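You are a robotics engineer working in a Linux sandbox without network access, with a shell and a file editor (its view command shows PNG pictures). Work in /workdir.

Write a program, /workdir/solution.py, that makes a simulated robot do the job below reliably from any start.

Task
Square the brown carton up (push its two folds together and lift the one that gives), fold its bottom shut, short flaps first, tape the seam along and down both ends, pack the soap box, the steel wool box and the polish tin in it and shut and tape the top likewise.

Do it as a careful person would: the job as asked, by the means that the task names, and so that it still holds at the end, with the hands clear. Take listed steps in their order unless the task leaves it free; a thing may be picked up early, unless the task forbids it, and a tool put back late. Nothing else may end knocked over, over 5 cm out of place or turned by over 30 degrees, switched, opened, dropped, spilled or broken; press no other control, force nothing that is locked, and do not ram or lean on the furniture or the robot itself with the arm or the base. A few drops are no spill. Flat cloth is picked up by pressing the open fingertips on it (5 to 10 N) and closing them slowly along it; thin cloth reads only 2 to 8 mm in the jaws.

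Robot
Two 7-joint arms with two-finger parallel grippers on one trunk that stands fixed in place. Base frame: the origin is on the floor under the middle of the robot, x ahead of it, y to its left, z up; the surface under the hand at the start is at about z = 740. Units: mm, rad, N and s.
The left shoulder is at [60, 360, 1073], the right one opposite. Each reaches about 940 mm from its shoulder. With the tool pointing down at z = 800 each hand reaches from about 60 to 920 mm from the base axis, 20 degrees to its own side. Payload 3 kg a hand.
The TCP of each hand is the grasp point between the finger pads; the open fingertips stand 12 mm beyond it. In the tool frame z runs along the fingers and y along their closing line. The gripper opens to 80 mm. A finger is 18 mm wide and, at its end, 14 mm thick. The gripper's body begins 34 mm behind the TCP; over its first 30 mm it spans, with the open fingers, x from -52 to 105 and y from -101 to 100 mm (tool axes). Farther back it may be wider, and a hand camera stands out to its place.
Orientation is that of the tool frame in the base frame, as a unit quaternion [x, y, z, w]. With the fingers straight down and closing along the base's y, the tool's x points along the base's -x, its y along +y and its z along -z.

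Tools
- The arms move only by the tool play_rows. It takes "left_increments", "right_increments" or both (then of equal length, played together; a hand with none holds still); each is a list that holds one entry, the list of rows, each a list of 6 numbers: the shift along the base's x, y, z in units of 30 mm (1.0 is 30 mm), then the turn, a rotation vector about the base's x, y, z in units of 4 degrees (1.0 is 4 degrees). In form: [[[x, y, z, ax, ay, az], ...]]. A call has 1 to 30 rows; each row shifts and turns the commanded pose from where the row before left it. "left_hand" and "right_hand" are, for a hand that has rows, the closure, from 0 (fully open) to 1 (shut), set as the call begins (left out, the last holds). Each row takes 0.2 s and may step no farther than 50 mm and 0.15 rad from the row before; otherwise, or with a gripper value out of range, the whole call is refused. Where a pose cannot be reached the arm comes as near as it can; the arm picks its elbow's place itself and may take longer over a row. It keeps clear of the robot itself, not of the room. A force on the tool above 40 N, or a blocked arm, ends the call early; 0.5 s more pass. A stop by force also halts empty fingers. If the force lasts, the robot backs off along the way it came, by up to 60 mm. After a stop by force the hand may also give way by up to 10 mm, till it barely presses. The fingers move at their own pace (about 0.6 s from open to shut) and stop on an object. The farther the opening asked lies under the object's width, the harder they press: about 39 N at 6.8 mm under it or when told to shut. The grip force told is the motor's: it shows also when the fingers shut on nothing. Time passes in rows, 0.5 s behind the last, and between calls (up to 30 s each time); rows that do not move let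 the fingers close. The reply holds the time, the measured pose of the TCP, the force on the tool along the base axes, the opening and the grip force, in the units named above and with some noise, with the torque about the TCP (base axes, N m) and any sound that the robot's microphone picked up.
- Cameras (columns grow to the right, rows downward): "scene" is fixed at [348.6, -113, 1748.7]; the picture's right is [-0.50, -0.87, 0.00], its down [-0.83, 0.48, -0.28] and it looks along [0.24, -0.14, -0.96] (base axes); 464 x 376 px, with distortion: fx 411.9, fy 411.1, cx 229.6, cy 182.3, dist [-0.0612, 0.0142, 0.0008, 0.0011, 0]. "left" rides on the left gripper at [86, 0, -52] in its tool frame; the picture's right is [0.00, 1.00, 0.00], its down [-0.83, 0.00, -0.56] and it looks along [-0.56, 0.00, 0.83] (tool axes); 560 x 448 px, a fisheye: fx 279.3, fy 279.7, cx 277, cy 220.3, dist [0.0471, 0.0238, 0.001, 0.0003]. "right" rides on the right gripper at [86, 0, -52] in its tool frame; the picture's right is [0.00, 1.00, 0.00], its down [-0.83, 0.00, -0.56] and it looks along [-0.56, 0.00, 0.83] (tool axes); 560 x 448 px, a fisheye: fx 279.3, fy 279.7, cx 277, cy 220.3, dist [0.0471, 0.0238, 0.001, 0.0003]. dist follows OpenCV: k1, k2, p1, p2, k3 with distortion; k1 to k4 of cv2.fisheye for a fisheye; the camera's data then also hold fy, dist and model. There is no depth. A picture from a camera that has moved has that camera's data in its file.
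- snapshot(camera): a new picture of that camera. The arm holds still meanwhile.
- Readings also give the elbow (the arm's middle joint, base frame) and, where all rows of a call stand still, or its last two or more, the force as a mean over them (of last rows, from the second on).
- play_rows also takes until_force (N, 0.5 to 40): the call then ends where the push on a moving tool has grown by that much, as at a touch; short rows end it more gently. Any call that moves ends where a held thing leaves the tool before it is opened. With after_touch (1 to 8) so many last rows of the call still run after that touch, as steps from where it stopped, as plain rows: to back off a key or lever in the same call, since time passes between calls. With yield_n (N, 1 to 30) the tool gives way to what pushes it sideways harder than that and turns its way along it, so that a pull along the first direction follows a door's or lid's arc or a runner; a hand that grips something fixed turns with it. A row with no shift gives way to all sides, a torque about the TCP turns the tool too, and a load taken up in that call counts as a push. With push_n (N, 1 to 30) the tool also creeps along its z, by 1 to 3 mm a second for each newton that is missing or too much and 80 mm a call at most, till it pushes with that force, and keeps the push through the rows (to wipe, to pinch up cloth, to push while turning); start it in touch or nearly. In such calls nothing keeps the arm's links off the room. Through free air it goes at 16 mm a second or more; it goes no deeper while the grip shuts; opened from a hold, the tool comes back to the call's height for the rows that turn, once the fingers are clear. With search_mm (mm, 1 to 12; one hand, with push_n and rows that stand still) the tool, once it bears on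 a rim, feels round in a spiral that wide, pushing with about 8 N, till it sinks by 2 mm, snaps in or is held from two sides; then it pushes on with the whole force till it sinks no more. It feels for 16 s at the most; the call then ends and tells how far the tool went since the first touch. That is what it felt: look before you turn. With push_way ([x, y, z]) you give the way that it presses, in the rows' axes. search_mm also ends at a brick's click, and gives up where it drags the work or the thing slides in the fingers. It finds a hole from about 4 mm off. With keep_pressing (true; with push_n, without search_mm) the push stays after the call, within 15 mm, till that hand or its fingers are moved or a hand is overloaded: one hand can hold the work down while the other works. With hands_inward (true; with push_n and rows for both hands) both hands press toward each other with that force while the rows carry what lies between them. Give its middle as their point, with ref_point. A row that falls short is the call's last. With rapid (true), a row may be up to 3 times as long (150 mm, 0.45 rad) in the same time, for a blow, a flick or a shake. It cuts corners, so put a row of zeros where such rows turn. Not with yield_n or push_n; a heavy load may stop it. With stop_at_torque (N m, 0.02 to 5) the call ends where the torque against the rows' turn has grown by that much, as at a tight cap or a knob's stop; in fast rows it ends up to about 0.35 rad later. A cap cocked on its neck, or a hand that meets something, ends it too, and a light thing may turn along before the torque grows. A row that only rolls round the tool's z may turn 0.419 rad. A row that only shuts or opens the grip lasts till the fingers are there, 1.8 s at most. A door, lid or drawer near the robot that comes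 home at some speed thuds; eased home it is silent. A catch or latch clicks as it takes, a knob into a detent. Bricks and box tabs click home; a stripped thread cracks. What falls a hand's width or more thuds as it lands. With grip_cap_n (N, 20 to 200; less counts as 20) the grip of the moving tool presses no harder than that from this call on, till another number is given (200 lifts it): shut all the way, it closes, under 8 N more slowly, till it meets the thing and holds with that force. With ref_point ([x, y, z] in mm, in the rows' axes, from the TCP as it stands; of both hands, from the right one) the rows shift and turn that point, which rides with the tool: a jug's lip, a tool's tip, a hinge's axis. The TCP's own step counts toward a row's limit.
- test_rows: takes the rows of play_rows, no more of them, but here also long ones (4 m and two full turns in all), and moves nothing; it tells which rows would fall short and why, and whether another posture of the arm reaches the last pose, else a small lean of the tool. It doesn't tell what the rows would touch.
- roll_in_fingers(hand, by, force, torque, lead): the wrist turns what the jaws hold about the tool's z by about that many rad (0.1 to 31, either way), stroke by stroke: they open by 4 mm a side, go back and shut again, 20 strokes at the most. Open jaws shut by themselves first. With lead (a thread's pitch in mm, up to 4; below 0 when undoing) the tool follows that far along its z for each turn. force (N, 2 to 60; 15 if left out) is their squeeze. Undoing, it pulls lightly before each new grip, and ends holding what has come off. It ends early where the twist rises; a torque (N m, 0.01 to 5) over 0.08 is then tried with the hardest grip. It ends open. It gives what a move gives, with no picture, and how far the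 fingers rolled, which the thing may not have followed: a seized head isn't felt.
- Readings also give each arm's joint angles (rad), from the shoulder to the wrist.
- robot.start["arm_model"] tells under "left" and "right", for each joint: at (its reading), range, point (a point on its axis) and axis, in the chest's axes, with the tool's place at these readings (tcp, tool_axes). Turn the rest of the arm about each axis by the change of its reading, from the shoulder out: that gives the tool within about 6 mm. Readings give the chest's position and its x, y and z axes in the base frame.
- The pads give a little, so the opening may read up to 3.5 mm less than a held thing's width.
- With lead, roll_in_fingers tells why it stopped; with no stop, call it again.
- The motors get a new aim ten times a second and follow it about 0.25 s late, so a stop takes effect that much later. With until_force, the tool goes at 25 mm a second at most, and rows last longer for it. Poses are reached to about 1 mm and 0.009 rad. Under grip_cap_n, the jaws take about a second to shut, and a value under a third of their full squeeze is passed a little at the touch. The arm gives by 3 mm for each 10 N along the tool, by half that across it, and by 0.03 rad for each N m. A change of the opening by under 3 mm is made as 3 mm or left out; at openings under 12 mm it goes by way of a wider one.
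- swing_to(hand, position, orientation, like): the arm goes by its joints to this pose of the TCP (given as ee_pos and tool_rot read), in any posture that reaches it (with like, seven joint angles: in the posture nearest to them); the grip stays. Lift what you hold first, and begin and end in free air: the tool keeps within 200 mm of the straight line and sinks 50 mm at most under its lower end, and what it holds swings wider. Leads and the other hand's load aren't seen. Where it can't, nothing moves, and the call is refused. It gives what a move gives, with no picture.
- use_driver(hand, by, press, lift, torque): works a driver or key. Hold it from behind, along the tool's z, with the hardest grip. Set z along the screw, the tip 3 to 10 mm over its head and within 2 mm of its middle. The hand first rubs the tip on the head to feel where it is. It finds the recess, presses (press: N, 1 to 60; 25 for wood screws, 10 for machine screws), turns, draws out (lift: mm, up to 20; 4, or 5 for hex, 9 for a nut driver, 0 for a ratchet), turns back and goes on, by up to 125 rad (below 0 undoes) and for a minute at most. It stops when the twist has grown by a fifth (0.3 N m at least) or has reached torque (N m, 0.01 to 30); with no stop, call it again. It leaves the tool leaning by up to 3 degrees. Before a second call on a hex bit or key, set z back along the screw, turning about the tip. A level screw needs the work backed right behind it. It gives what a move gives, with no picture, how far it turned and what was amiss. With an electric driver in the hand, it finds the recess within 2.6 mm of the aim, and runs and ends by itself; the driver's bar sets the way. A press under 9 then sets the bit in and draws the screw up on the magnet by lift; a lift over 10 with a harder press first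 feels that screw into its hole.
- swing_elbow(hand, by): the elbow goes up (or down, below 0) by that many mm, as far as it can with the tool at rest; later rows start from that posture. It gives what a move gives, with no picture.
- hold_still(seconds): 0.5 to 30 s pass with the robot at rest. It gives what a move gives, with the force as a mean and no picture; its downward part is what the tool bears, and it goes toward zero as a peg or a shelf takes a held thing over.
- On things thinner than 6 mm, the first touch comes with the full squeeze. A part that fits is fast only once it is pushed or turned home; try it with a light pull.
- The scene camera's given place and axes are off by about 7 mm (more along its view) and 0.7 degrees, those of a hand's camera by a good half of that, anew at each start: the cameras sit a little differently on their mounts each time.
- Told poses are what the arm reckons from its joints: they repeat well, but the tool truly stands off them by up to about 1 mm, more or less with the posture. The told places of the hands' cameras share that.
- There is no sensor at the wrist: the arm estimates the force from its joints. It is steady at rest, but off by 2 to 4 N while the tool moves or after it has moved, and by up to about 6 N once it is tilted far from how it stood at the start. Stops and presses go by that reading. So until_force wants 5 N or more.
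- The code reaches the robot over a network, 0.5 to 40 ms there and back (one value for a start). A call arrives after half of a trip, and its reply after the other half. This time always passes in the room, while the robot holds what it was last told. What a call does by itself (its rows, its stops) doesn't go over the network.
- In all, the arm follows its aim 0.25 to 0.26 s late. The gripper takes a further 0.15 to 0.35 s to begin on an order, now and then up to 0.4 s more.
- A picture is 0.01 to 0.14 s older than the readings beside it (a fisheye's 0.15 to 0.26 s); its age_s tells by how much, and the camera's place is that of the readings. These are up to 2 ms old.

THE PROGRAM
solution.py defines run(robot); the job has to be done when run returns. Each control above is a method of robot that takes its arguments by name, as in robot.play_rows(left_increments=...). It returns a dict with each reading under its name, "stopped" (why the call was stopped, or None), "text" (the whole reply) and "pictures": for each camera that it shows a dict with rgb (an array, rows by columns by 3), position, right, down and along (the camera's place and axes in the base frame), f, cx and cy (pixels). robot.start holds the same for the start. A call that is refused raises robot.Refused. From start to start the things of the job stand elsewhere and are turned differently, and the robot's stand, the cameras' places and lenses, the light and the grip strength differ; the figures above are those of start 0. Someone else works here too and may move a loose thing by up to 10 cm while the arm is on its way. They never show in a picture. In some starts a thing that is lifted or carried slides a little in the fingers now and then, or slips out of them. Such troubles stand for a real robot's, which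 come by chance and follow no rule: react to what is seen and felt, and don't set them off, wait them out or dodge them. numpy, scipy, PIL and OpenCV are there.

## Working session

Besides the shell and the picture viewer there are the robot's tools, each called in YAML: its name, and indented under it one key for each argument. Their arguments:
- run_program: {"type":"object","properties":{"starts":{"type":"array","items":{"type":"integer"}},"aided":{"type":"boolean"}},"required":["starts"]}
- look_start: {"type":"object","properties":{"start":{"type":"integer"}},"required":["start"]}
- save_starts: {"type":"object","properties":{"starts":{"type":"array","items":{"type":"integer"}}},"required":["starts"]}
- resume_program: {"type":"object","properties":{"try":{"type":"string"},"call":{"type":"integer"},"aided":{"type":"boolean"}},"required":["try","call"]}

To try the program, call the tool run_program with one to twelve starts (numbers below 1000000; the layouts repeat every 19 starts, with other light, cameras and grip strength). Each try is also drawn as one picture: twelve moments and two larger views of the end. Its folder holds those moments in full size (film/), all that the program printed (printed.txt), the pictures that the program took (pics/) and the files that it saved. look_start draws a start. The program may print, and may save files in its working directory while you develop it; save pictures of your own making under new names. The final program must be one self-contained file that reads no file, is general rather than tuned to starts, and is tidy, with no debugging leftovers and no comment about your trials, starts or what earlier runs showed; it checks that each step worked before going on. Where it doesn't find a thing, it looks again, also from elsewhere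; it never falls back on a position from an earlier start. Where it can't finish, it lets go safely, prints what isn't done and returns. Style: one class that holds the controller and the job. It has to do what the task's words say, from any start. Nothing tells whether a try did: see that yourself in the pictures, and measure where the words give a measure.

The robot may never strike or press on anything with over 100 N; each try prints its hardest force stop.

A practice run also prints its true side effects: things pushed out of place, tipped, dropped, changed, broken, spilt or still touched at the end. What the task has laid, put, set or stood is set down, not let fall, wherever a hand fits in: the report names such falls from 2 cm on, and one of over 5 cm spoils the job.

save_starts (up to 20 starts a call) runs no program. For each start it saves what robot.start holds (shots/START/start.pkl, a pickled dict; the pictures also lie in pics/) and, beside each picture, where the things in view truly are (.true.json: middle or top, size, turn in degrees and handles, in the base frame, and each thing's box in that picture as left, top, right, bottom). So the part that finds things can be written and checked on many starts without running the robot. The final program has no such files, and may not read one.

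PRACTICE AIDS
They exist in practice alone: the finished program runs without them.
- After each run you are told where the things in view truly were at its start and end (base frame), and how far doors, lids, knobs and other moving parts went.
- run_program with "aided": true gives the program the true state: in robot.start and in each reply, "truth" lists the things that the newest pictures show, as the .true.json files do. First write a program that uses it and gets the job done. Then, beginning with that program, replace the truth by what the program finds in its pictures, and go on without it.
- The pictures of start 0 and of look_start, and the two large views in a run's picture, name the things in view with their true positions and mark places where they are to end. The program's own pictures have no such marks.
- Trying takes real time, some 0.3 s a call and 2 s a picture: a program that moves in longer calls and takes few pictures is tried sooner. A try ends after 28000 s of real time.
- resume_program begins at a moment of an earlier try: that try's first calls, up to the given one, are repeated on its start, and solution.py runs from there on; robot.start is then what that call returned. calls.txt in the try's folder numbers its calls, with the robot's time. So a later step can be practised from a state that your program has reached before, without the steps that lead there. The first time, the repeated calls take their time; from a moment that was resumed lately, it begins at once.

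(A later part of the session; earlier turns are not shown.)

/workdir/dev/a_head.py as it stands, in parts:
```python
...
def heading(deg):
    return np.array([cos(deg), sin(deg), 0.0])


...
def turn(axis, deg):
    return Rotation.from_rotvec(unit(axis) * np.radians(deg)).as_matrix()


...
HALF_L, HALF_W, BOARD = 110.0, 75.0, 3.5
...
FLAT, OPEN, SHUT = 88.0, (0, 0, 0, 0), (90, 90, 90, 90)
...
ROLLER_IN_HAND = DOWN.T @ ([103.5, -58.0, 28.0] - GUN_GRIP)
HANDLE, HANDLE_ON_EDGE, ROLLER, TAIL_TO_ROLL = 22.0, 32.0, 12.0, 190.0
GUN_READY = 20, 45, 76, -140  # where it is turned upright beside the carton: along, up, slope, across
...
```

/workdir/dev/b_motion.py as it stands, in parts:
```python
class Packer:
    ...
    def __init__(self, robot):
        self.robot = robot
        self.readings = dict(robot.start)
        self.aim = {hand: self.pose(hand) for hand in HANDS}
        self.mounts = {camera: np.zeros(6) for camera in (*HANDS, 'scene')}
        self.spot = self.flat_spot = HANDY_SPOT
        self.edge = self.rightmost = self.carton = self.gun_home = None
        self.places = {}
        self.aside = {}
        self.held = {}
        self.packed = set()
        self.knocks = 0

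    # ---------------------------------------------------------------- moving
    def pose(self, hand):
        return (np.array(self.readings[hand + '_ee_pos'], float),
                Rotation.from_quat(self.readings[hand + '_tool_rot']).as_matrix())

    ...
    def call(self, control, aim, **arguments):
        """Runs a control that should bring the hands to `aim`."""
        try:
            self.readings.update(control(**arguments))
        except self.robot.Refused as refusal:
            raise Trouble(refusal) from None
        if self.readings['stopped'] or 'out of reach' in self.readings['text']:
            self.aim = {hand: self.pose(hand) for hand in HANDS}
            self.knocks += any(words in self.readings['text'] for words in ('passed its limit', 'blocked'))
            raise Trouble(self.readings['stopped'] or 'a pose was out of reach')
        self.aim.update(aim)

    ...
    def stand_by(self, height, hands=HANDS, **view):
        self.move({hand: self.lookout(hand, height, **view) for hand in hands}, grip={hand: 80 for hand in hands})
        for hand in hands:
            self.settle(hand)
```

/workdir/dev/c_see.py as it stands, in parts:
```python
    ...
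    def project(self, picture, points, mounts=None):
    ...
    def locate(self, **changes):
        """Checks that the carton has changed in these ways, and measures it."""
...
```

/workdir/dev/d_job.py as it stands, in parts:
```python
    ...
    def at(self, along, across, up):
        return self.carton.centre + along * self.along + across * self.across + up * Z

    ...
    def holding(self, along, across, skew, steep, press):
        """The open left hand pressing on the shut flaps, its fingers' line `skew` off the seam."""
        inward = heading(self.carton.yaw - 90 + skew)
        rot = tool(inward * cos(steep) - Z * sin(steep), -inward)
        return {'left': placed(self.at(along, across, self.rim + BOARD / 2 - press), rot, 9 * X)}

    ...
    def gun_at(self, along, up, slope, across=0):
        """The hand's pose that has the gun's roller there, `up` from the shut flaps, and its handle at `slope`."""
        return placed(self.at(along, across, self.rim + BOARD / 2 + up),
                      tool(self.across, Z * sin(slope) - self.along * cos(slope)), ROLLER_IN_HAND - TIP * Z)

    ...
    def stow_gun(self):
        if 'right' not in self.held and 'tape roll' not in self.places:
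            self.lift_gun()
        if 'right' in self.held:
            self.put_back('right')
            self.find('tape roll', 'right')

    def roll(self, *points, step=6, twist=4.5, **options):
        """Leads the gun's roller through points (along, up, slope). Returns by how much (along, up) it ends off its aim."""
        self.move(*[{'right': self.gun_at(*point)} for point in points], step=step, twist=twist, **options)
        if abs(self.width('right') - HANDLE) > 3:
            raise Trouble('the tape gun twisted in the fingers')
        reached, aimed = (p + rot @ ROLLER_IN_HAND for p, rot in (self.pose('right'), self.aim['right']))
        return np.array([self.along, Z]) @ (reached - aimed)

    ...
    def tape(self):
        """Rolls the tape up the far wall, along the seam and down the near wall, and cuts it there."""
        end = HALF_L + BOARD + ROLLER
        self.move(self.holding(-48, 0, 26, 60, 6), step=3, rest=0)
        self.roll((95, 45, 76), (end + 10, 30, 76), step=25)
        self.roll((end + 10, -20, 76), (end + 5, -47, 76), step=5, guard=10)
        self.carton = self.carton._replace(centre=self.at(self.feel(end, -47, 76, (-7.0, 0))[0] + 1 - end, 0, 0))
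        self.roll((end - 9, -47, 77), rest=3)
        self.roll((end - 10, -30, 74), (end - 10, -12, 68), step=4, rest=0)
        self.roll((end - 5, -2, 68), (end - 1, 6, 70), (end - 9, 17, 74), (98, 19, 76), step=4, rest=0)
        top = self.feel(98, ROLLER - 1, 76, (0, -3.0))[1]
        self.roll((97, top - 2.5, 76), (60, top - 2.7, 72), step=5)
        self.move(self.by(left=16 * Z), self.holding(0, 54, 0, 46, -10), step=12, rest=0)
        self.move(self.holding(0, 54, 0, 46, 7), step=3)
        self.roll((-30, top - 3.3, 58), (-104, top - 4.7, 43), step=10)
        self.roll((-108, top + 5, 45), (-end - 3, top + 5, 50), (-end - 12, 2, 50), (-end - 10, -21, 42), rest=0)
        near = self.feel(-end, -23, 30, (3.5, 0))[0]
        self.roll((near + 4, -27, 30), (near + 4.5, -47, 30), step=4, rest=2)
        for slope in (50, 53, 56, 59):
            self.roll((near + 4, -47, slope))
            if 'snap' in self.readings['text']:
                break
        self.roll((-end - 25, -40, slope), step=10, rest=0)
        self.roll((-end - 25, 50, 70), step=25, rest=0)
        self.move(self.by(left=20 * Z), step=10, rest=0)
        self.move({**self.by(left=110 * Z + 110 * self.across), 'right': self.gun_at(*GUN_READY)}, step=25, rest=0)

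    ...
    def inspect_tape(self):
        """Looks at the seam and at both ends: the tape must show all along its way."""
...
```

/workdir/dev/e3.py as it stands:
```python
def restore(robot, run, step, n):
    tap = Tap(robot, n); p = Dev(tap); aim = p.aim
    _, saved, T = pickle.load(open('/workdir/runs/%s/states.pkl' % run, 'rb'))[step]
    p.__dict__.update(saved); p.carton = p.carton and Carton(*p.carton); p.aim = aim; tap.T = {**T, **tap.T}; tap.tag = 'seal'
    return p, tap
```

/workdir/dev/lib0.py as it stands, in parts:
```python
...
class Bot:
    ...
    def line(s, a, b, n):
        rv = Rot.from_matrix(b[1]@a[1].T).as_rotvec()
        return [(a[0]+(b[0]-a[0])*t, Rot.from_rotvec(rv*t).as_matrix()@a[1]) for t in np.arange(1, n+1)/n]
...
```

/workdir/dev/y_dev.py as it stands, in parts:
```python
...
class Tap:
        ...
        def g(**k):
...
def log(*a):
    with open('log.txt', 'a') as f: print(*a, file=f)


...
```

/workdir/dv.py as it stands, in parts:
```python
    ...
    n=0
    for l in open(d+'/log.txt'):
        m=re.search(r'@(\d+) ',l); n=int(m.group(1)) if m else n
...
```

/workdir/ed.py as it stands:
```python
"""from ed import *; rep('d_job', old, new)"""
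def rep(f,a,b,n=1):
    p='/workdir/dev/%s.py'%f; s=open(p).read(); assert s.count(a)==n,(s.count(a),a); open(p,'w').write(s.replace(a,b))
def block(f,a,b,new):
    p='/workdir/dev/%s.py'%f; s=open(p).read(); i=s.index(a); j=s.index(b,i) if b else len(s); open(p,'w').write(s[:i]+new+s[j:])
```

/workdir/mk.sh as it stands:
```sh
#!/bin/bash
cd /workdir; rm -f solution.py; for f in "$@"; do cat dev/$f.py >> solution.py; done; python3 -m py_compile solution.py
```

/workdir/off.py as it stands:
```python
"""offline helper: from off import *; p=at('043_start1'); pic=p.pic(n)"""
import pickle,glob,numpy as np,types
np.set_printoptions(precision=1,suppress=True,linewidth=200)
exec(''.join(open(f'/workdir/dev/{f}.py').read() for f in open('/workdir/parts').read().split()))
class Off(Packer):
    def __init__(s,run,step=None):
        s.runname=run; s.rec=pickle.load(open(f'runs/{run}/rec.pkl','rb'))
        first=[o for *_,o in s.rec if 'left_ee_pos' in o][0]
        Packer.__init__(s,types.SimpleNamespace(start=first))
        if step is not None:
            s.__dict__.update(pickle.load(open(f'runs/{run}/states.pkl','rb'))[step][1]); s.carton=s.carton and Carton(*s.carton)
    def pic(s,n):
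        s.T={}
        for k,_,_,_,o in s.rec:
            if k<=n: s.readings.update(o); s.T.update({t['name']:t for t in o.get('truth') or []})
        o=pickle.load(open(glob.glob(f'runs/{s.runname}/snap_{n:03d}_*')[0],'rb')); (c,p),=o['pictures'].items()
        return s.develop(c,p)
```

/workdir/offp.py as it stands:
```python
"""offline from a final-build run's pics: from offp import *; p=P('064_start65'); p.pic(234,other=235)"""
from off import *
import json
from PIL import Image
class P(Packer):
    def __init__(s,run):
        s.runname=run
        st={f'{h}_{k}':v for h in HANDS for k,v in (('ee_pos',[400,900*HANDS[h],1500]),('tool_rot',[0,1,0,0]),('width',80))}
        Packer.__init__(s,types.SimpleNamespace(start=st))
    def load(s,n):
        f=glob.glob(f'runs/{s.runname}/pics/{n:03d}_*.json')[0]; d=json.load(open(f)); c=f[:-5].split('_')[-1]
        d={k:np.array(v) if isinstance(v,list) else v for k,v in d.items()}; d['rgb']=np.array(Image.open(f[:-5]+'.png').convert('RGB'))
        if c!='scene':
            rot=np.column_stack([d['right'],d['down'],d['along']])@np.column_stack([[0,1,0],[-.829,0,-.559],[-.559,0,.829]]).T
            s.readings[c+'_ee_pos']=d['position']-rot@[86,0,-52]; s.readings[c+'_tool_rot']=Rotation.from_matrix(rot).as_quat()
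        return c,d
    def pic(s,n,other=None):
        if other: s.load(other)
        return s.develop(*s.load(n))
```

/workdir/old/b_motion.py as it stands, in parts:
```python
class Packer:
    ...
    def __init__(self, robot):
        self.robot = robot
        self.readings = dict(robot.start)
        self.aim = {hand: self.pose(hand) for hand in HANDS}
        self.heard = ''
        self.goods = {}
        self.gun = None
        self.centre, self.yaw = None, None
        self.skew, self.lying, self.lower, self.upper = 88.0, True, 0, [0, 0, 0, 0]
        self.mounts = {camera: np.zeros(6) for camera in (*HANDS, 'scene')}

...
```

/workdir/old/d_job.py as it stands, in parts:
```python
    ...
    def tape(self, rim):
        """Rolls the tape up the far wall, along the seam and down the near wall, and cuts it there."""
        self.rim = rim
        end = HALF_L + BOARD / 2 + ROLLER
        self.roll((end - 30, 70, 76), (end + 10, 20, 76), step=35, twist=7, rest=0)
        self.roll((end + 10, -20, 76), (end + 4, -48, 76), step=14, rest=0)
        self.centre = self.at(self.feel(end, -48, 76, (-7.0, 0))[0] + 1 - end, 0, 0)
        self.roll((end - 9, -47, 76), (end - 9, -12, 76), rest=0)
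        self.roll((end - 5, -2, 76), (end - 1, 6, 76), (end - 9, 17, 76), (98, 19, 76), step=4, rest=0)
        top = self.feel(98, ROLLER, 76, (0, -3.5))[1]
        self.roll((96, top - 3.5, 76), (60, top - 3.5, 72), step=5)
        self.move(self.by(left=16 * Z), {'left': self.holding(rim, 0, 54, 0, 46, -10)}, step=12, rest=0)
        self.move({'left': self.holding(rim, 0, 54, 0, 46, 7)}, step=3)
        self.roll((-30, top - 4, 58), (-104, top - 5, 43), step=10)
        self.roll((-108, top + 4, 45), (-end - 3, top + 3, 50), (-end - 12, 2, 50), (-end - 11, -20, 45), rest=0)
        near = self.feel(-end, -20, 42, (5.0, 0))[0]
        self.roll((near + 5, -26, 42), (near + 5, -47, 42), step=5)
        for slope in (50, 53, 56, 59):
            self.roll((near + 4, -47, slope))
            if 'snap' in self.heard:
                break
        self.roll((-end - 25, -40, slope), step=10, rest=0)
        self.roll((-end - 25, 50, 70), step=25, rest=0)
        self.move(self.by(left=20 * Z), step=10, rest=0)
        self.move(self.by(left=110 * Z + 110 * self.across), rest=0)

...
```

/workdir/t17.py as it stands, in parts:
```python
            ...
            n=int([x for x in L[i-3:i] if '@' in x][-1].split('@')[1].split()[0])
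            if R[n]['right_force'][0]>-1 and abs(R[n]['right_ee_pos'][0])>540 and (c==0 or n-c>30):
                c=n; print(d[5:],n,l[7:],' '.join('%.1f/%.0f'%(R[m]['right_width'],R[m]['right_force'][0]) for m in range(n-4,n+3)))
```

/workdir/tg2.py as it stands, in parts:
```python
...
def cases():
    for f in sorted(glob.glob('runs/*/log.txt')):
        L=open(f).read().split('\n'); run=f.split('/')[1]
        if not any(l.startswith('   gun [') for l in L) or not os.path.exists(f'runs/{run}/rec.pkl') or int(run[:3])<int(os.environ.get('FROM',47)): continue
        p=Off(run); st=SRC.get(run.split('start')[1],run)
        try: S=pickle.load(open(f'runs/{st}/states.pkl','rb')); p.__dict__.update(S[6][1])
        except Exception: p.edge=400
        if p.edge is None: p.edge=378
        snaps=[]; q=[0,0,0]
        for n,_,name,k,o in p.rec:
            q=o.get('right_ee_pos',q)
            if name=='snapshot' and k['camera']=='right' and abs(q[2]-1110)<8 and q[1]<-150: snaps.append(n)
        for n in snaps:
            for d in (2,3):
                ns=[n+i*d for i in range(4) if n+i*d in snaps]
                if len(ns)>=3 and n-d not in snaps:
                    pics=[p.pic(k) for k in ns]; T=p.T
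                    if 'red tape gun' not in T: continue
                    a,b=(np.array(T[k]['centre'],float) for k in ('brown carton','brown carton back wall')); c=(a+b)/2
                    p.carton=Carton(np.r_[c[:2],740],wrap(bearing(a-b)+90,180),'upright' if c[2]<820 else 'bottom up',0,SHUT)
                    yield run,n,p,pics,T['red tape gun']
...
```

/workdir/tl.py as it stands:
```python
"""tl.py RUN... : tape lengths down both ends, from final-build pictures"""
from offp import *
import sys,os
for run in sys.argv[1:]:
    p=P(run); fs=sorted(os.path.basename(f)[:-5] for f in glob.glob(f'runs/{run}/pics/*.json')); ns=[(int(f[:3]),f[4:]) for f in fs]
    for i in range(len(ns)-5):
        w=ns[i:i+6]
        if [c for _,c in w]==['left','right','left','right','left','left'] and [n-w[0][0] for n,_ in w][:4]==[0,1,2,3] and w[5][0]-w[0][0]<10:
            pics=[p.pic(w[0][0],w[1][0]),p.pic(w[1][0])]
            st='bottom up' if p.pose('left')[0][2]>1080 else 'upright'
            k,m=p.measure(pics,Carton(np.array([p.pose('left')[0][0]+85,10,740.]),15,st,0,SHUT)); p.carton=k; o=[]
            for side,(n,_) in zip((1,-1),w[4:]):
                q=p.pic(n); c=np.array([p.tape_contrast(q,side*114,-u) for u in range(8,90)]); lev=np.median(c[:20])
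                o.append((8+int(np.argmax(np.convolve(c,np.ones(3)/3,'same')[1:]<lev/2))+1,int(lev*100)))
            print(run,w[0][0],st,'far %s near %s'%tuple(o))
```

```bash
cd /workdir; cat > t19.py <<'E'
from off import *
import sys,re
for d in sorted(sum([glob.glob('runs/'+a+'*') for a in sys.argv[1:]],[])):
    rec=pickle.load(open(d+'/rec.pkl','rb')); R={n:o for n,tag,name,k,o in rec}
    L=open(d+'/log.txt').read().split('\n'); i=[i for i,l in enumerate(L) if 'felt' in l][0]
    n=int([x for x in L[i-3:i] if '@' in x][-1].split('@')[1].split()[0]); s=''
    for m in range(n-1,n+4):
        o=R[m]; T={t['name']:t for t in o['truth']}; g=T.get('red tape gun'); f=(np.array(o['right_force'])-R[n-1]['right_force'])
        s+=' | F%.1f,%.1f w%.1f'%(f@heading(15),f[2],o['right_width'])+(' rip' if 'rip' in o['text'].replace('grip','') else '')
        if g and m in (n-1,n+1,n+2):
            c=(np.array(T['brown carton']['centre'])+T['brown carton back wall']['centre'])/2 if 'brown carton back wall' in T else np.zeros(3); v=np.array(g['centre'])-g['handles'][0]
            s+=' g%.0f,%.0f a%.0f'%((g['centre']-c)@heading(15),g['centre'][2],np.degrees(np.arctan2(-v[2],v@heading(15))))
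    print(d[5:],s)
E
python3 t19.py 071 074_start86; python3 - <<'E'
import pickle
for s in (102,106):
    print({tuple(t['centre']) for *_,o in pickle.load(open(f'/workdir/runs/074_start{s}/rec.pkl','rb')) for t in o.get('truth') or [] if 'leaflet' in t['name']})
E
```

```text
071_start67  | F0.0,0.0 w21.9 g147,1024 a65 | F2.5,0.1 w21.9 | F3.2,-0.5 w22.3 rip g136,1024 a64 | F1.9,-1.0 w22.4 rip g111,1061 a54 | F-1.4,0.2 w21.9
071_start68  | F0.0,0.0 w21.9 g145,1024 a66 | F5.4,0.1 w21.9 rip | F5.0,0.2 w22.1 g137,1025 a65 | F5.7,-0.2 w22.2 rip g112,1061 a55 | F0.4,-0.3 w21.9
071_start69  | F0.0,0.0 w21.8 g146,1021 a66 | F5.5,0.1 w21.8 | F5.5,0.5 w22.0 rip g137,1022 a65 | F5.4,-0.3 w22.2 rip g113,1059 a55 | F0.6,-0.6 w21.8
071_start70  | F0.0,0.0 w22.0 g144,1023 a66 | F6.8,-0.8 w22.0 rip | F5.7,0.2 w22.0 g137,1024 a64 | F8.3,-0.6 w22.0 rip g113,1060 a55 | F0.4,-0.1 w22.0
071_start71  | F0.0,0.0 w21.9 g145,1022 a65 | F7.0,-0.3 w21.9 rip | F6.1,0.1 w22.0 g138,1023 a65 | F5.7,-0.6 w22.0 rip g115,1059 a56 | F0.7,-0.7 w21.9
071_start72  | F0.0,0.0 w21.8 g146,1024 a65 | F5.8,0.7 w21.8 rip | F7.0,-1.2 w22.0 g138,1025 a64 | F7.4,-1.2 w22.3 rip g113,1061 a55 | F1.2,-1.4 w21.8
071_start73  | F0.0,0.0 w22.1 g145,1024 a65 | F3.5,0.2 w22.1 rip | F3.6,0.4 w22.4 g137,1024 a64 | F5.5,-0.4 w22.4 rip g112,1061 a54 | F-0.7,0.8 w22.1
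071_start74  | F0.0,0.0 w21.8 g145,1023 a66 | F4.8,-0.3 w21.8 rip | F5.5,-0.6 w21.8 g137,1025 a64 | F7.4,-1.5 w21.8 rip g113,1061 a55 | F1.3,-1.8 w21.8
071_start75  | F0.0,0.0 w22.0 g146,1024 a66 | F4.3,-1.9 w22.0 rip | F5.0,-2.0 w22.0 g137,1025 a64 | F6.7,-1.6 w22.2 rip g112,1061 a55 | F0.9,-0.8 w22.0
071_start84  | F0.0,0.0 w21.9 g144,1024 a65 | F7.8,-0.9 w22.0 rip | F4.8,-1.3 w22.2 g136,1026 a64 | F6.0,-1.6 w22.2 rip g111,1061 a55 | F0.3,-0.7 w21.9
074_start86  | F0.0,0.0 w22.1 g145,1023 a66 | F5.4,0.4 w22.1 | F5.9,1.1 w22.4 g136,1024 a64 | F5.1,-1.4 w22.6 rip g111,1060 a54 | F0.9,-0.2 w22.1
{(997.0, -8.0, 873.0), (975.0, -9.0, 873.0)}
{(1063.0, -108.0, 873.0), (989.0, -80.0, 873.0)}
```

```bash
cd /workdir; cat > t20.py <<'E'
from off import *
import sys
rows=[]
for run in sys.argv[1:]:
    p=Off(run,7); n7=pickle.load(open(f'runs/{run}/states.pkl','rb'))[7][0]
    sn=[n for n,_,name,k,o in p.rec if name=='snapshot' and k['camera']=='left' and n<=n7][-2:]; L=[]
    for side,n in zip((1,-1),sn):
        q=p.pic(n); pts=np.array([[p.at(side*113.5,a,p.rim+1.75-u) for a in np.arange(-85,85,0.8)] for u in np.arange(-10,115,0.8)])
        im=cv2.remap(q['rgb'][...,::-1],p.project(q,pts).astype(np.float32),None,1).astype(float); im=np.clip((im-im[40:].mean((0,1)))*4+128,0,255).astype(np.uint8)
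        for u in range(0,101,20): cv2.line(im,(50,int((u+10)/.8)),(66,int((u+10)/.8)),(0,255,255))
        L.append(im)
    rows.append(np.vstack(L))
cv2.imwrite('v/a.png',np.hstack(rows))
E
python3 t20.py 074_start86 071_start75 071_start69 071_start84 071_start67
```

```text
(no output)
```

View /workdir/v/a.png

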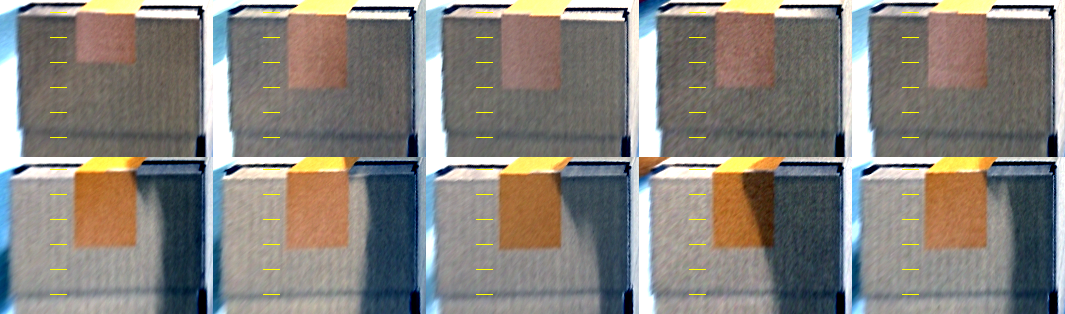

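```bash
cd /workdir; python3 - <<'E'
from off import *
for run,n in (('074_start86',147),('071_start67',164),('071_start69',147),('071_start73',154),('071_start71',147)):
    p=Off(run,6); R={k:o for k,_,_,_,o in p.rec}; print(run,'grip',R[n]['right_gripper_force'])
    for m in range(n-1,n+4):
        o=R[m]; p.readings.update(o); q,rot=p.pose('right'); T={t['name']:t for t in o['truth']}; g=T.get('red tape gun')
        c=(np.array(T['brown carton']['centre'])+T['brown carton back wall']['centre'])/2
        r=(q+rot@ROLLER_IN_HAND-c)@turn(Z,15)
        print('  ',m,r[:2],'%.1f'%(r[2]-52),g and (g['centre']-q)@rot,g and (g['handles'][0]-q)@rot,g and ((g['centre']-c)@heading(105)).round(1),'M%.2f'%(np.array(o['right_moment'])@heading(105)),[l[6:] for l in o['text'].split('\n') if 'heard' in l])
E
```

```text
074_start86 grip 19.8
   146 [129.9   2.2] -43.8 [-35.4  17.4   1.9] [57.4  0.8  0.8] 3.0 M0.59 []
   147 [123.    1.6] -42.7 [-36.   18.1   1.7] [57.3 -0.5  0.4] 2.4 M-0.04 []
   148 [119.8   2. ] -42.7 [-35.8  18.5   1.5] [56.8 -0.7  1.1] 2.4 M-0.05 []
   149 [117.3   1.6] -7.6 [-35.6  18.6   2. ] [56.7 -2.3  1.1] 2.9 M-0.13 [' rip']
   150 [96.3  2.7] 22.3 [-36.6  17.7   1.5] [56.5  0.1  0.7] 3.6 M0.54 []
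071_start67 grip 21.0
   163 [131.    3.2] -43.4 [-34.8  17.9   1.5] [58.1  0.4  2.1] 3.1 M0.15 []
   164 [123.6   2.7] -42.9 [-34.6  17.7   1.8] [58.3 -0.3  2. ] 2.8 M-0.37 []
   165 [120.7   2.2] -43.1 [-35.2  18.    1.1] [58.3 -0.9  2. ] 1.8 M-0.51 [' rip']
   166 [118.3   3.1] -7.5 [-34.7  18.9   0.7] [58.9 -2.1  1.7] 2.3 M-0.30 [' rip, rip']
   167 [96.7  2.2] 22.9 [-36.1  17.1   2. ] [57.9  0.2  2.2] 3.2 M0.17 []
071_start69 grip 29.2
   146 [130.6   1.5] -43.6 [-37.4  16.7   1.5] [56.4 -0.3  2.9] 1.8 M-0.14 []
   147 [124.2   0.7] -43.2 [-37.2  17.1   2. ] [56.6 -0.   2.8] 1.7 M-0.72 []
   148 [122.4   0.1] -43.1 [-37.2  17.5   1.1] [56.3 -0.7  2.6] 0.5 M-1.04 [' rip']
   149 [120.4   1. ] -6.9 [-37.1  17.9   1.4] [56.1 -1.4  2.4] 1.4 M-0.98 [' rip, rip']
   150 [97.   2.3] 22.4 [-37.5  17.1   1.2] [56.3  0.1  2.6] 2.3 M-0.21 []
071_start73 grip 20.4
   153 [129.7   1.4] -43.1 [-35.3  18.1   1.7] [57.9 -0.   2.2] 1.9 M0.18 []
   154 [123.5   0.9] -42.8 [-35.8  17.6   1.8] [58.2  0.5  1.6] 1.5 M-0.51 [' rip']
   155 [120.4   1. ] -43.0 [-35.6  19.1   2.1] [58.2 -0.8  1.9] 2.2 M-0.49 []
   156 [117.6   0.7] -7.1 [-35.5  19.7   1.6] [57.1 -1.4  2.6] 1.6 M-0.50 [' rip, rip']
   157 [96.2  2.2] 22.7 [-36.1  18.3   1.5] [57.1  0.2  1.9] 2.5 M0.41 []
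071_start71 grip 36.0
   146 [129.3   3.5] -43.4 [-36.6  16.8   1.9] [56.3 -0.9  2.6] 4.1 M0.04 []
   147 [124.9   3.9] -43.1 [-37.3  17.    1.4] [56.8 -0.7  3. ] 3.3 M-0.83 [' rip']
   148 [124.3   3. ] -42.5 [-36.7  16.7   2. ] [56.7 -0.6  2.6] 4.0 M-0.97 []
   149 [123.    2.1] -7.3 [-36.5  17.7   1.6] [56.3 -0.5  2.6] 2.9 M-1.00 [' rip, rip']
   150 [98.9  3.2] 22.9 [-36.9  16.6   1.9] [56.  -0.8  2.4] 4.1 M0.16 []
```

```bash
cd /workdir; python3 - <<'E'
from ed import *
import pickle
o=[o for n,_,_,_,o in pickle.load(open('/workdir/runs/074_start86/rec.pkl','rb')) if n==149][0]; print([k for k in o]); print([l for l in o['text'].split('\n') if 'heard' in l])
rep('b_motion','''        self.knocks = 0
''','''        self.heard = ''
        self.knocks = 0
''') if "self.knocks = 0" in open('/workdir/dev/b_motion.py').read() else rep('a_head','''        self.knocks = 0
''','''        self.heard = ''
        self.knocks = 0
''')
rep('b_motion','''        if self.readings['stopped'] or 'out of reach\'''','''        self.heard += self.readings['text'].partition('heard:')[2].partition('\\n')[0]
        if self.readings['stopped'] or 'out of reach\'''')
rep('d_job','''        self.roll((end - 9, -47, 77), rest=3)
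''','''        for more in range(7):  # in a weak grip the gun must be levered against the wall before the tape takes
            self.roll((end - 9 - 3.1 * more, -47, 77 + more), rest=3)
            if 'rip' in self.heard:
                break
''')
rep('d_job','''        end = HALF_L + BOARD + ROLLER
''','''        end, self.heard = HALF_L + BOARD + ROLLER, ''
''')
rep('d_job',"if 'snap' in self.readings['text']:","if 'snap' in self.heard:")
E
cat > dev/e4.py <<'E'


def run(robot):
    p, tap = restore(robot, '074_start86', 6, 143)
    p.gun_home = pickle.load(open('/workdir/runs/074_start86/states.pkl', 'rb'))[7][1]['gun_home']; p.held['right'] = 'tape gun', p.gun_home
    rec = pickle.load(open('/workdir/runs/074_start86/rec.pkl', 'rb'))
    p.aim = {**p.holding(-48, 0, 26, 60, 6), 'right': p.gun_at(*GUN_READY)}
    try:
        p.tape(); p.stow_gun(); p.stand_by(p.rim + 193); p.locate(flaps=SHUT); p.inspect_tape(); log('DONE')
    except Exception as e: log('FAILED', traceback.format_exc()[-300:])
    pickle.dump(tap.rec, open('rec.pkl', 'wb'))
    pickle.dump({k: (tap.n, {k: v and tuple(v) if k == 'carton' else v for k, v in p.__dict__.items() if k not in ('robot', 'readings')}, tap.T) for k in (6, 7)}, open('states.pkl', 'wb'))
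TRIES = 4
E
./mk.sh $(cat parts) y_dev e3 e4; sed -n 138,150p runs/074_start86/calls.txt; grep -E "@14[0-6] |handle " runs/074_start86/log.txt | cut -c1-70
```

```text
['stopped', 'text', 't', 'left_ee_pos', 'left_tool_rot', 'left_force', 'left_moment', 'left_width', 'left_gripper_force', 'left_joint angles', 'left_elbow', 'right_ee_pos', 'right_tool_rot', 'right_force', 'right_moment', 'right_width', 'right_gripper_force', 'right_joint angles', 'right_elbow', "left joints allow a turn about the tool's z of", "right joints allow a turn about the tool's z of", 'chest position', 'chest axes', 'heard', 'truth']
['heard: rip']
138 263.5 s snapshot
139 268.8 s play_rows
140 272.7 s play_rows
141 276.8 s play_rows
142 276.8 s snapshot
143 277.5 s play_rows
144 280.0 s play_rows
145 284.1 s play_rows
146 284.8 s play_rows
147 286.9 s play_rows
148 288.3 s play_rows
149 291.2 s play_rows
150 294.7 s play_rows
   found gun handle [ 491.3 -567. ] 10 err [1.6 0.6] -0.1
   handle 45764 changed 0.000 end row 364
seal @140 L F[-2,-1,17] w80 R F[1,1,-4] w22 | [492,83,866] y-165 t90 B
seal @141 L F[-2,-1,17] w80 R F[0,-2,-3] w22 | [492,83,866] y-165 t90 
   handle 46474 changed 0.052 end row 380
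seal @143 L F[-1,-1,17] w80 R F[0,-2,-3] w22 | [492,83,866] y-165 t90 
seal @144 L F[-2,-1,17] w80 R F[-1,-1,-2] w22 | [492,83,866] y-165 t90
seal @145 L F[-1,-1,17] w80 R F[0,-2,-2] w22 | [492,83,866] y-165 t90 
seal @146 L F[-2,-1,17] w80 R F[0,-2,-2] w22 | [492,83,866] y-165 t90 
```

```bash
cd /workdir; python3 - <<'E'
from ed import *
import pickle,collections
print(collections.Counter(repr(o.get('heard','none')) for n,_,_,_,o in pickle.load(open('/workdir/runs/071_start72/rec.pkl','rb'))))
rep('b_motion','''        self.heard += self.readings['text'].partition('heard:')[2].partition('\\n')[0]
''','''        self.heard += self.readings.pop('heard', '')
''')
E
./mk.sh $(cat parts) y_dev e3 e4
```

```text
Counter({"'none'": 563, "'rip'": 9, "'rip, rip'": 3, "'rip, rip, rip, rip, rip'": 2, "'snap'": 2})
```

resume_program:
  try: "074_start86"
  call: 143
  aided: true

```text
start 86: the program ran to its end; ended at 369 s after 47 calls; force stops 0; side effects: none; picture: runs/075_start86/film.png
truly, at the start (base frame, mm): brown carton middle [489.0, -182.0, 742.0], turned -96.0 degrees; soap box middle [697.0, 60.0, 757.0], turned -21.0 degrees; brown carton inside top [444.0, -178.0, 818.0], turned -96.0 degrees; steel wool box middle [422.0, 26.0, 760.0], turned 142.0 degrees; polish tin middle [509.0, 201.0, 756.0], turned -99.0 degrees; brown carton back top flap middle [562.0, -341.0, 751.0], turned to 0.0 degrees (shut 90.0, open 0.0); brown carton back wall middle [473.0, -332.0, 751.0], turned to 178.0 degrees (shut 90.0, open 0.0); brown carton front top flap middle [577.0, -191.0, 742.0], turned to 0.0 degrees (shut 90.0, open 0.0); brown carton left top flap middle [577.0, -156.0, 748.0], turned to 0.0 degrees (shut 90.0, open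 0.0); brown carton left wall middle [492.0, -148.0, 748.0], turned to 2.0 degrees (shut 90.0, open 0.0); brown carton back bottom flap middle [385.0, -323.0, 751.0], turned to 0.0 degrees (shut 90.0, open 0.0); orange cloth middle [763.0, 230.0, 766.0], its own corners [[837.0, 193.0, 743.0], [753.0, 278.0, 743.0], [665.0, 285.0, 743.0], [762.0, 106.0, 743.0]], 28% lying open; brown carton left bottom flap middle [408.0, -139.0, 748.0], turned to 0.0 degrees (shut 90.0, open 0.0); brown carton front bottom flap middle [400.0, -173.0, 742.0], turned to 0.0 degrees (shut 90.0, open 0.0); red tape gun middle [574.0, -536.0, 769.0], turned 10.0 degrees; carton leaflet middle [888.0, -168.0, 873.0], turned -95.0 degrees
truly, at the end (base frame, mm): brown carton middle [492.0, 83.0, 866.0], turned -165.0 degrees; soap box middle [680.0, 366.0, 757.0], turned 0.0 degrees; brown carton inside top [513.0, 9.0, 911.0], turned -165.0 degrees; steel wool box middle [438.0, 354.0, 760.0], turned 180.0 degrees; polish tin middle [560.0, 354.0, 756.0], turned -59.0 degrees; brown carton right bottom flap middle [441.0, -11.0, 913.0], turned to 90.0 degrees (shut 90.0, open 0.0); brown carton right wall middle [404.0, -21.0, 866.0], turned to 89.1 degrees (shut 90.0, open 0.0); brown carton front bottom flap middle [502.0, 46.0, 917.0], turned to 90.3 degrees (shut 90.0, open 0.0); brown carton back bottom flap middle [521.0, -29.0, 917.0], turned to 90.2 degrees (shut 90.0, open 0.0); brown carton right top flap middle [404.0, -21.0, 782.0], turned to -0.0 degrees (shut 90.0, open 0.0); brown carton back wall middle [531.0, -66.0, 866.0], turned to 90.9 degrees (shut 90.0, open 0.0); brown carton left bottom flap middle [583.0, 29.0, 913.0], turned to 90.0 degrees (shut 90.0, open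 0.0); brown carton front top flap middle [492.0, 83.0, 778.0], turned to 0.3 degrees (shut 90.0, open 0.0); brown carton back top flap middle [531.0, -65.0, 778.0], turned to 1.1 degrees (shut 90.0, open 0.0); red tape gun middle [578.0, -534.0, 769.0], turned 11.0 degrees
truly, parts that move: brown carton back top flap turns from 90 (shut) to 0 (open) degrees: 0 at the start, 0 to 1.8 on the way, 1.1 at the end; brown carton back wall turns from 90 (shut) to 0 (open) degrees: 178 at the start, 45 to 178 on the way, 90.9 at the end; brown carton front top flap turns from 90 (shut) to 0 (open) degrees: 0 at the start, -0.4 to 0.6 on the way, 0.3 at the end; brown carton left top flap turns from 90 (shut) to 0 (open) degrees: 0 at the start, 0 to 0 on the way, -0 at the end; brown carton left wall turns from 90 (shut) to 0 (open) degrees: 2 at the start, 2 to 135 on the way, 89.1 at the end; brown carton back bottom flap turns from 90 (shut) to 0 (open) degrees: 0 at the start, 0 to 90.3 on the way, 90.2 at the end; brown carton left bottom flap turns from 90 (shut) to 0 (open) degrees: 0 at the start, 0 to 142.5 on the way, 90 at the end; brown carton front bottom flap turns from 90 (shut) to 0 (open) degrees: 0 at the start, -1.9 to 90.3 on the way, 90.3 at the end
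```

```bash
cd /workdir; cat > mm.py <<'E'
from off import *
import sys
for n,_,name,k,o in Off(sys.argv[1]).rec:
    if int(sys.argv[2])<=n<=int(sys.argv[3]) and name=='play_rows': print(n,'F%.1f'%(np.array(o['right_force'])@heading(15)),'M%.2f'%(np.array(o['right_moment'])@heading(105)),'w',o['right_width'],o.get('heard',''))
E
python3 mm.py 075_start86 146 172; tail -2 runs/075_start86/log.txt; python3 tl.py 075_start86
```

```text
146 F-0.4 M0.65 w 22.1 
147 F-0.4 M0.65 w 22.1 
148 F3.6 M-0.07 w 22.1 
149 F4.1 M-0.10 w 22.4 
150 F3.7 M-0.12 w 22.7 
151 F4.5 M-0.14 w 22.9 
152 F5.2 M-0.16 w 23.4 
153 F4.4 M-0.16 w 23.7 
154 F3.7 M-0.23 w 24.0 
155 F4.5 M-0.24 w 24.2 
156 F2.1 M0.14 w 22.6 rip
157 F0.7 M0.58 w 22.1 
158 F0.6 M0.58 w 22.1 
159 F-2.0 M0.62 w 22.1 rip
160 F1.9 M0.23 w 22.1 rip, rip
161 F1.0 M0.23 w 22.1 
162 F1.0 M0.22 w 22.1 
163 F1.4 M0.14 w 22.1 rip, rip, rip, rip, rip
164 F-0.4 M0.71 w 22.1 
165 F-0.5 M0.72 w 22.1 
166 F-4.0 M1.09 w 22.6 rip
167 F-4.4 M1.05 w 22.9 rip
168 F-1.9 M0.84 w 23.0 snap
169 F0.2 M0.72 w 23.0 
170 F-0.8 M0.59 w 22.1 
171 F-0.1 M0.58 w 22.2 
172 F-1.0 M0.64 w 22.1 
   contrast 14 15 15 58 63 62 61 64 71 31 34 38 58 61 68 69 62 61
DONE
```

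```bash
cd /workdir; python3 - <<'E'
from ed import *
rep('d_job','''        for more in range(7):  # in a weak grip the gun must be levered against the wall before the tape takes
            self.roll((end - 9 - 3.1 * more, -47, 77 + more), rest=3)
''','''        for more in range(0, 10, 2):  # steeper and firmer, till the tape is heard to take
            self.roll((end - 9 - more / 2, -47, 77 + more), rest=3)
''')
E
./mk.sh $(cat parts) y_dev e3 e4
```

```text
(no output)
```

resume_program:
  try: "074_start86"
  call: 143
  aided: true

```text
start 86: the program ran to its end; ended at 367 s after 45 calls; force stops 0; side effects: none; picture: runs/076_start86/film.png
truly, at the start (base frame, mm): brown carton middle [489.0, -182.0, 742.0], turned -96.0 degrees; soap box middle [697.0, 60.0, 757.0], turned -21.0 degrees; brown carton inside top [444.0, -178.0, 818.0], turned -96.0 degrees; steel wool box middle [422.0, 26.0, 760.0], turned 142.0 degrees; polish tin middle [509.0, 201.0, 756.0], turned -99.0 degrees; brown carton back top flap middle [562.0, -341.0, 751.0], turned to 0.0 degrees (shut 90.0, open 0.0); brown carton back wall middle [473.0, -332.0, 751.0], turned to 178.0 degrees (shut 90.0, open 0.0); brown carton front top flap middle [577.0, -191.0, 742.0], turned to 0.0 degrees (shut 90.0, open 0.0); brown carton left top flap middle [577.0, -156.0, 748.0], turned to 0.0 degrees (shut 90.0, open 0.0); brown carton left wall middle [492.0, -148.0, 748.0], turned to 2.0 degrees (shut 90.0, open 0.0); brown carton back bottom flap middle [385.0, -323.0, 751.0], turned to 0.0 degrees (shut 90.0, open 0.0); orange cloth middle [763.0, 230.0, 766.0], its own corners [[837.0, 193.0, 743.0], [753.0, 278.0, 743.0], [665.0, 285.0, 743.0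], [762.0, 106.0, 743.0]], 28% lying open; brown carton left bottom flap middle [408.0, -139.0, 748.0], turned to 0.0 degrees (shut 90.0, open 0.0); brown carton front bottom flap middle [400.0, -173.0, 742.0], turned to 0.0 degrees (shut 90.0, open 0.0); red tape gun middle [574.0, -536.0, 769.0], turned 10.0 degrees; carton leaflet middle [888.0, -168.0, 873.0], turned -95.0 degrees
truly, at the end (base frame, mm): brown carton middle [492.0, 83.0, 866.0], turned -165.0 degrees; soap box middle [680.0, 366.0, 757.0], turned 0.0 degrees; brown carton inside top [512.0, 9.0, 911.0], turned -165.0 degrees; steel wool box middle [438.0, 354.0, 760.0], turned 180.0 degrees; polish tin middle [560.0, 354.0, 756.0], turned -59.0 degrees; brown carton right bottom flap middle [440.0, -11.0, 913.0], turned to 90.0 degrees (shut 90.0, open 0.0); brown carton right wall middle [404.0, -21.0, 866.0], turned to 89.1 degrees (shut 90.0, open 0.0); brown carton front bottom flap middle [502.0, 47.0, 917.0], turned to 90.3 degrees (shut 90.0, open 0.0); brown carton back bottom flap middle [521.0, -29.0, 917.0], turned to 90.2 degrees (shut 90.0, open 0.0); brown carton right top flap middle [403.0, -20.0, 782.0], turned to -0.0 degrees (shut 90.0, open 0.0); brown carton back wall middle [531.0, -65.0, 866.0], turned to 90.9 degrees (shut 90.0, open 0.0); brown carton left bottom flap middle [582.0, 29.0, 913.0], turned to 90.0 degrees (shut 90.0, open 0.0); brown carton front top flap middle [492.0, 83.0, 778.0], turned to 0.4 degrees (shut 90.0, open 0.0); brown carton back top flap middle [530.0, -65.0, 778.0], turned to 1.0 degrees (shut 90.0, open 0.0); brown carton left wall middle [619.0, 38.0, 866.0], turned to 89.1 degrees (shut 90.0, open 0.0); red tape gun middle [576.0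, -536.0, 769.0], turned 12.0 degrees
truly, parts that move: brown carton back top flap turns from 90 (shut) to 0 (open) degrees: 0 at the start, 0 to 1.5 on the way, 1 at the end; brown carton back wall turns from 90 (shut) to 0 (open) degrees: 178 at the start, 90.8 to 178 on the way, 90.9 at the end; brown carton front top flap turns from 90 (shut) to 0 (open) degrees: 0 at the start, -0.1 to 0.6 on the way, 0.4 at the end; brown carton left top flap turns from 90 (shut) to 0 (open) degrees: 0 at the start, 0 to 0 on the way, -0 at the end; brown carton left wall turns from 90 (shut) to 0 (open) degrees: 2 at the start, 2 to 89.2 on the way, 89.1 at the end; brown carton back bottom flap turns from 90 (shut) to 0 (open) degrees: 0 at the start, 0 to 90.3 on the way, 90.2 at the end; brown carton left bottom flap turns from 90 (shut) to 0 (open) degrees: 0 at the start, 0 to 90 on the way, 90 at the end; brown carton front bottom flap turns from 90 (shut) to 0 (open) degrees: 0 at the start, 0 to 90.3 on the way, 90.3 at the end
```

```bash
cd /workdir; python3 mm.py 076_start86 146 160; tail -2 runs/076_start86/log.txt; python3 t20.py 075_start86 076_start86
```

```text
146 F-0.4 M0.65 w 22.1 
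147 F-0.4 M0.65 w 22.1 
148 F3.5 M-0.07 w 22.1 
149 F4.0 M-0.11 w 22.4 
150 F1.6 M0.02 w 22.6 
151 F1.9 M-0.09 w 22.6 
152 F1.2 M-0.04 w 22.7 
153 F1.2 M-0.09 w 22.9 
154 F1.6 M0.08 w 22.7 rip
155 F0.7 M0.64 w 22.1 
156 F0.3 M0.63 w 22.1 
157 F-1.2 M0.64 w 22.1 rip
158 F1.8 M0.33 w 22.1 rip
159 F1.1 M0.38 w 22.1 
160 F1.2 M0.36 w 22.1 
<run_path>.Trouble: the tape has a gap
```

View /workdir/v/a.png

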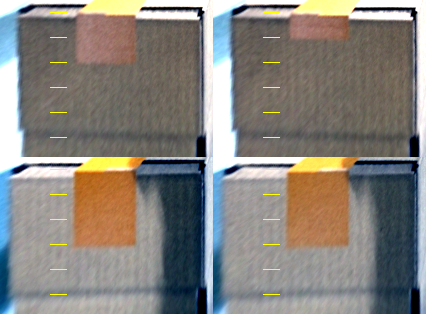

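```bash
cd /workdir && cat parts && cat mk.sh && wc -l dev/*.py && grep -n "def tape" dev/d_job.py
```

```text
a_head b_motion c_see d_job
#!/bin/bash
cd /workdir; rm -f solution.py; for f in "$@"; do cat dev/$f.py >> solution.py; done; python3 -m py_compile solution.py
  140 dev/a_head.py
   94 dev/b_motion.py
  384 dev/c_see.py
  673 dev/d_job.py
    7 dev/e1.py
   21 dev/e2.py
    7 dev/e3.py
   13 dev/e4.py
   34 dev/e5.py
   37 dev/e5_handover.py
   86 dev/lib0.py
  112 dev/y_dev.py
    4 dev/z_final.py
    8 dev/z_run.py
 1620 total
479:    def tape(self):
509:    def tape_contrast(self, picture, along, up):
```

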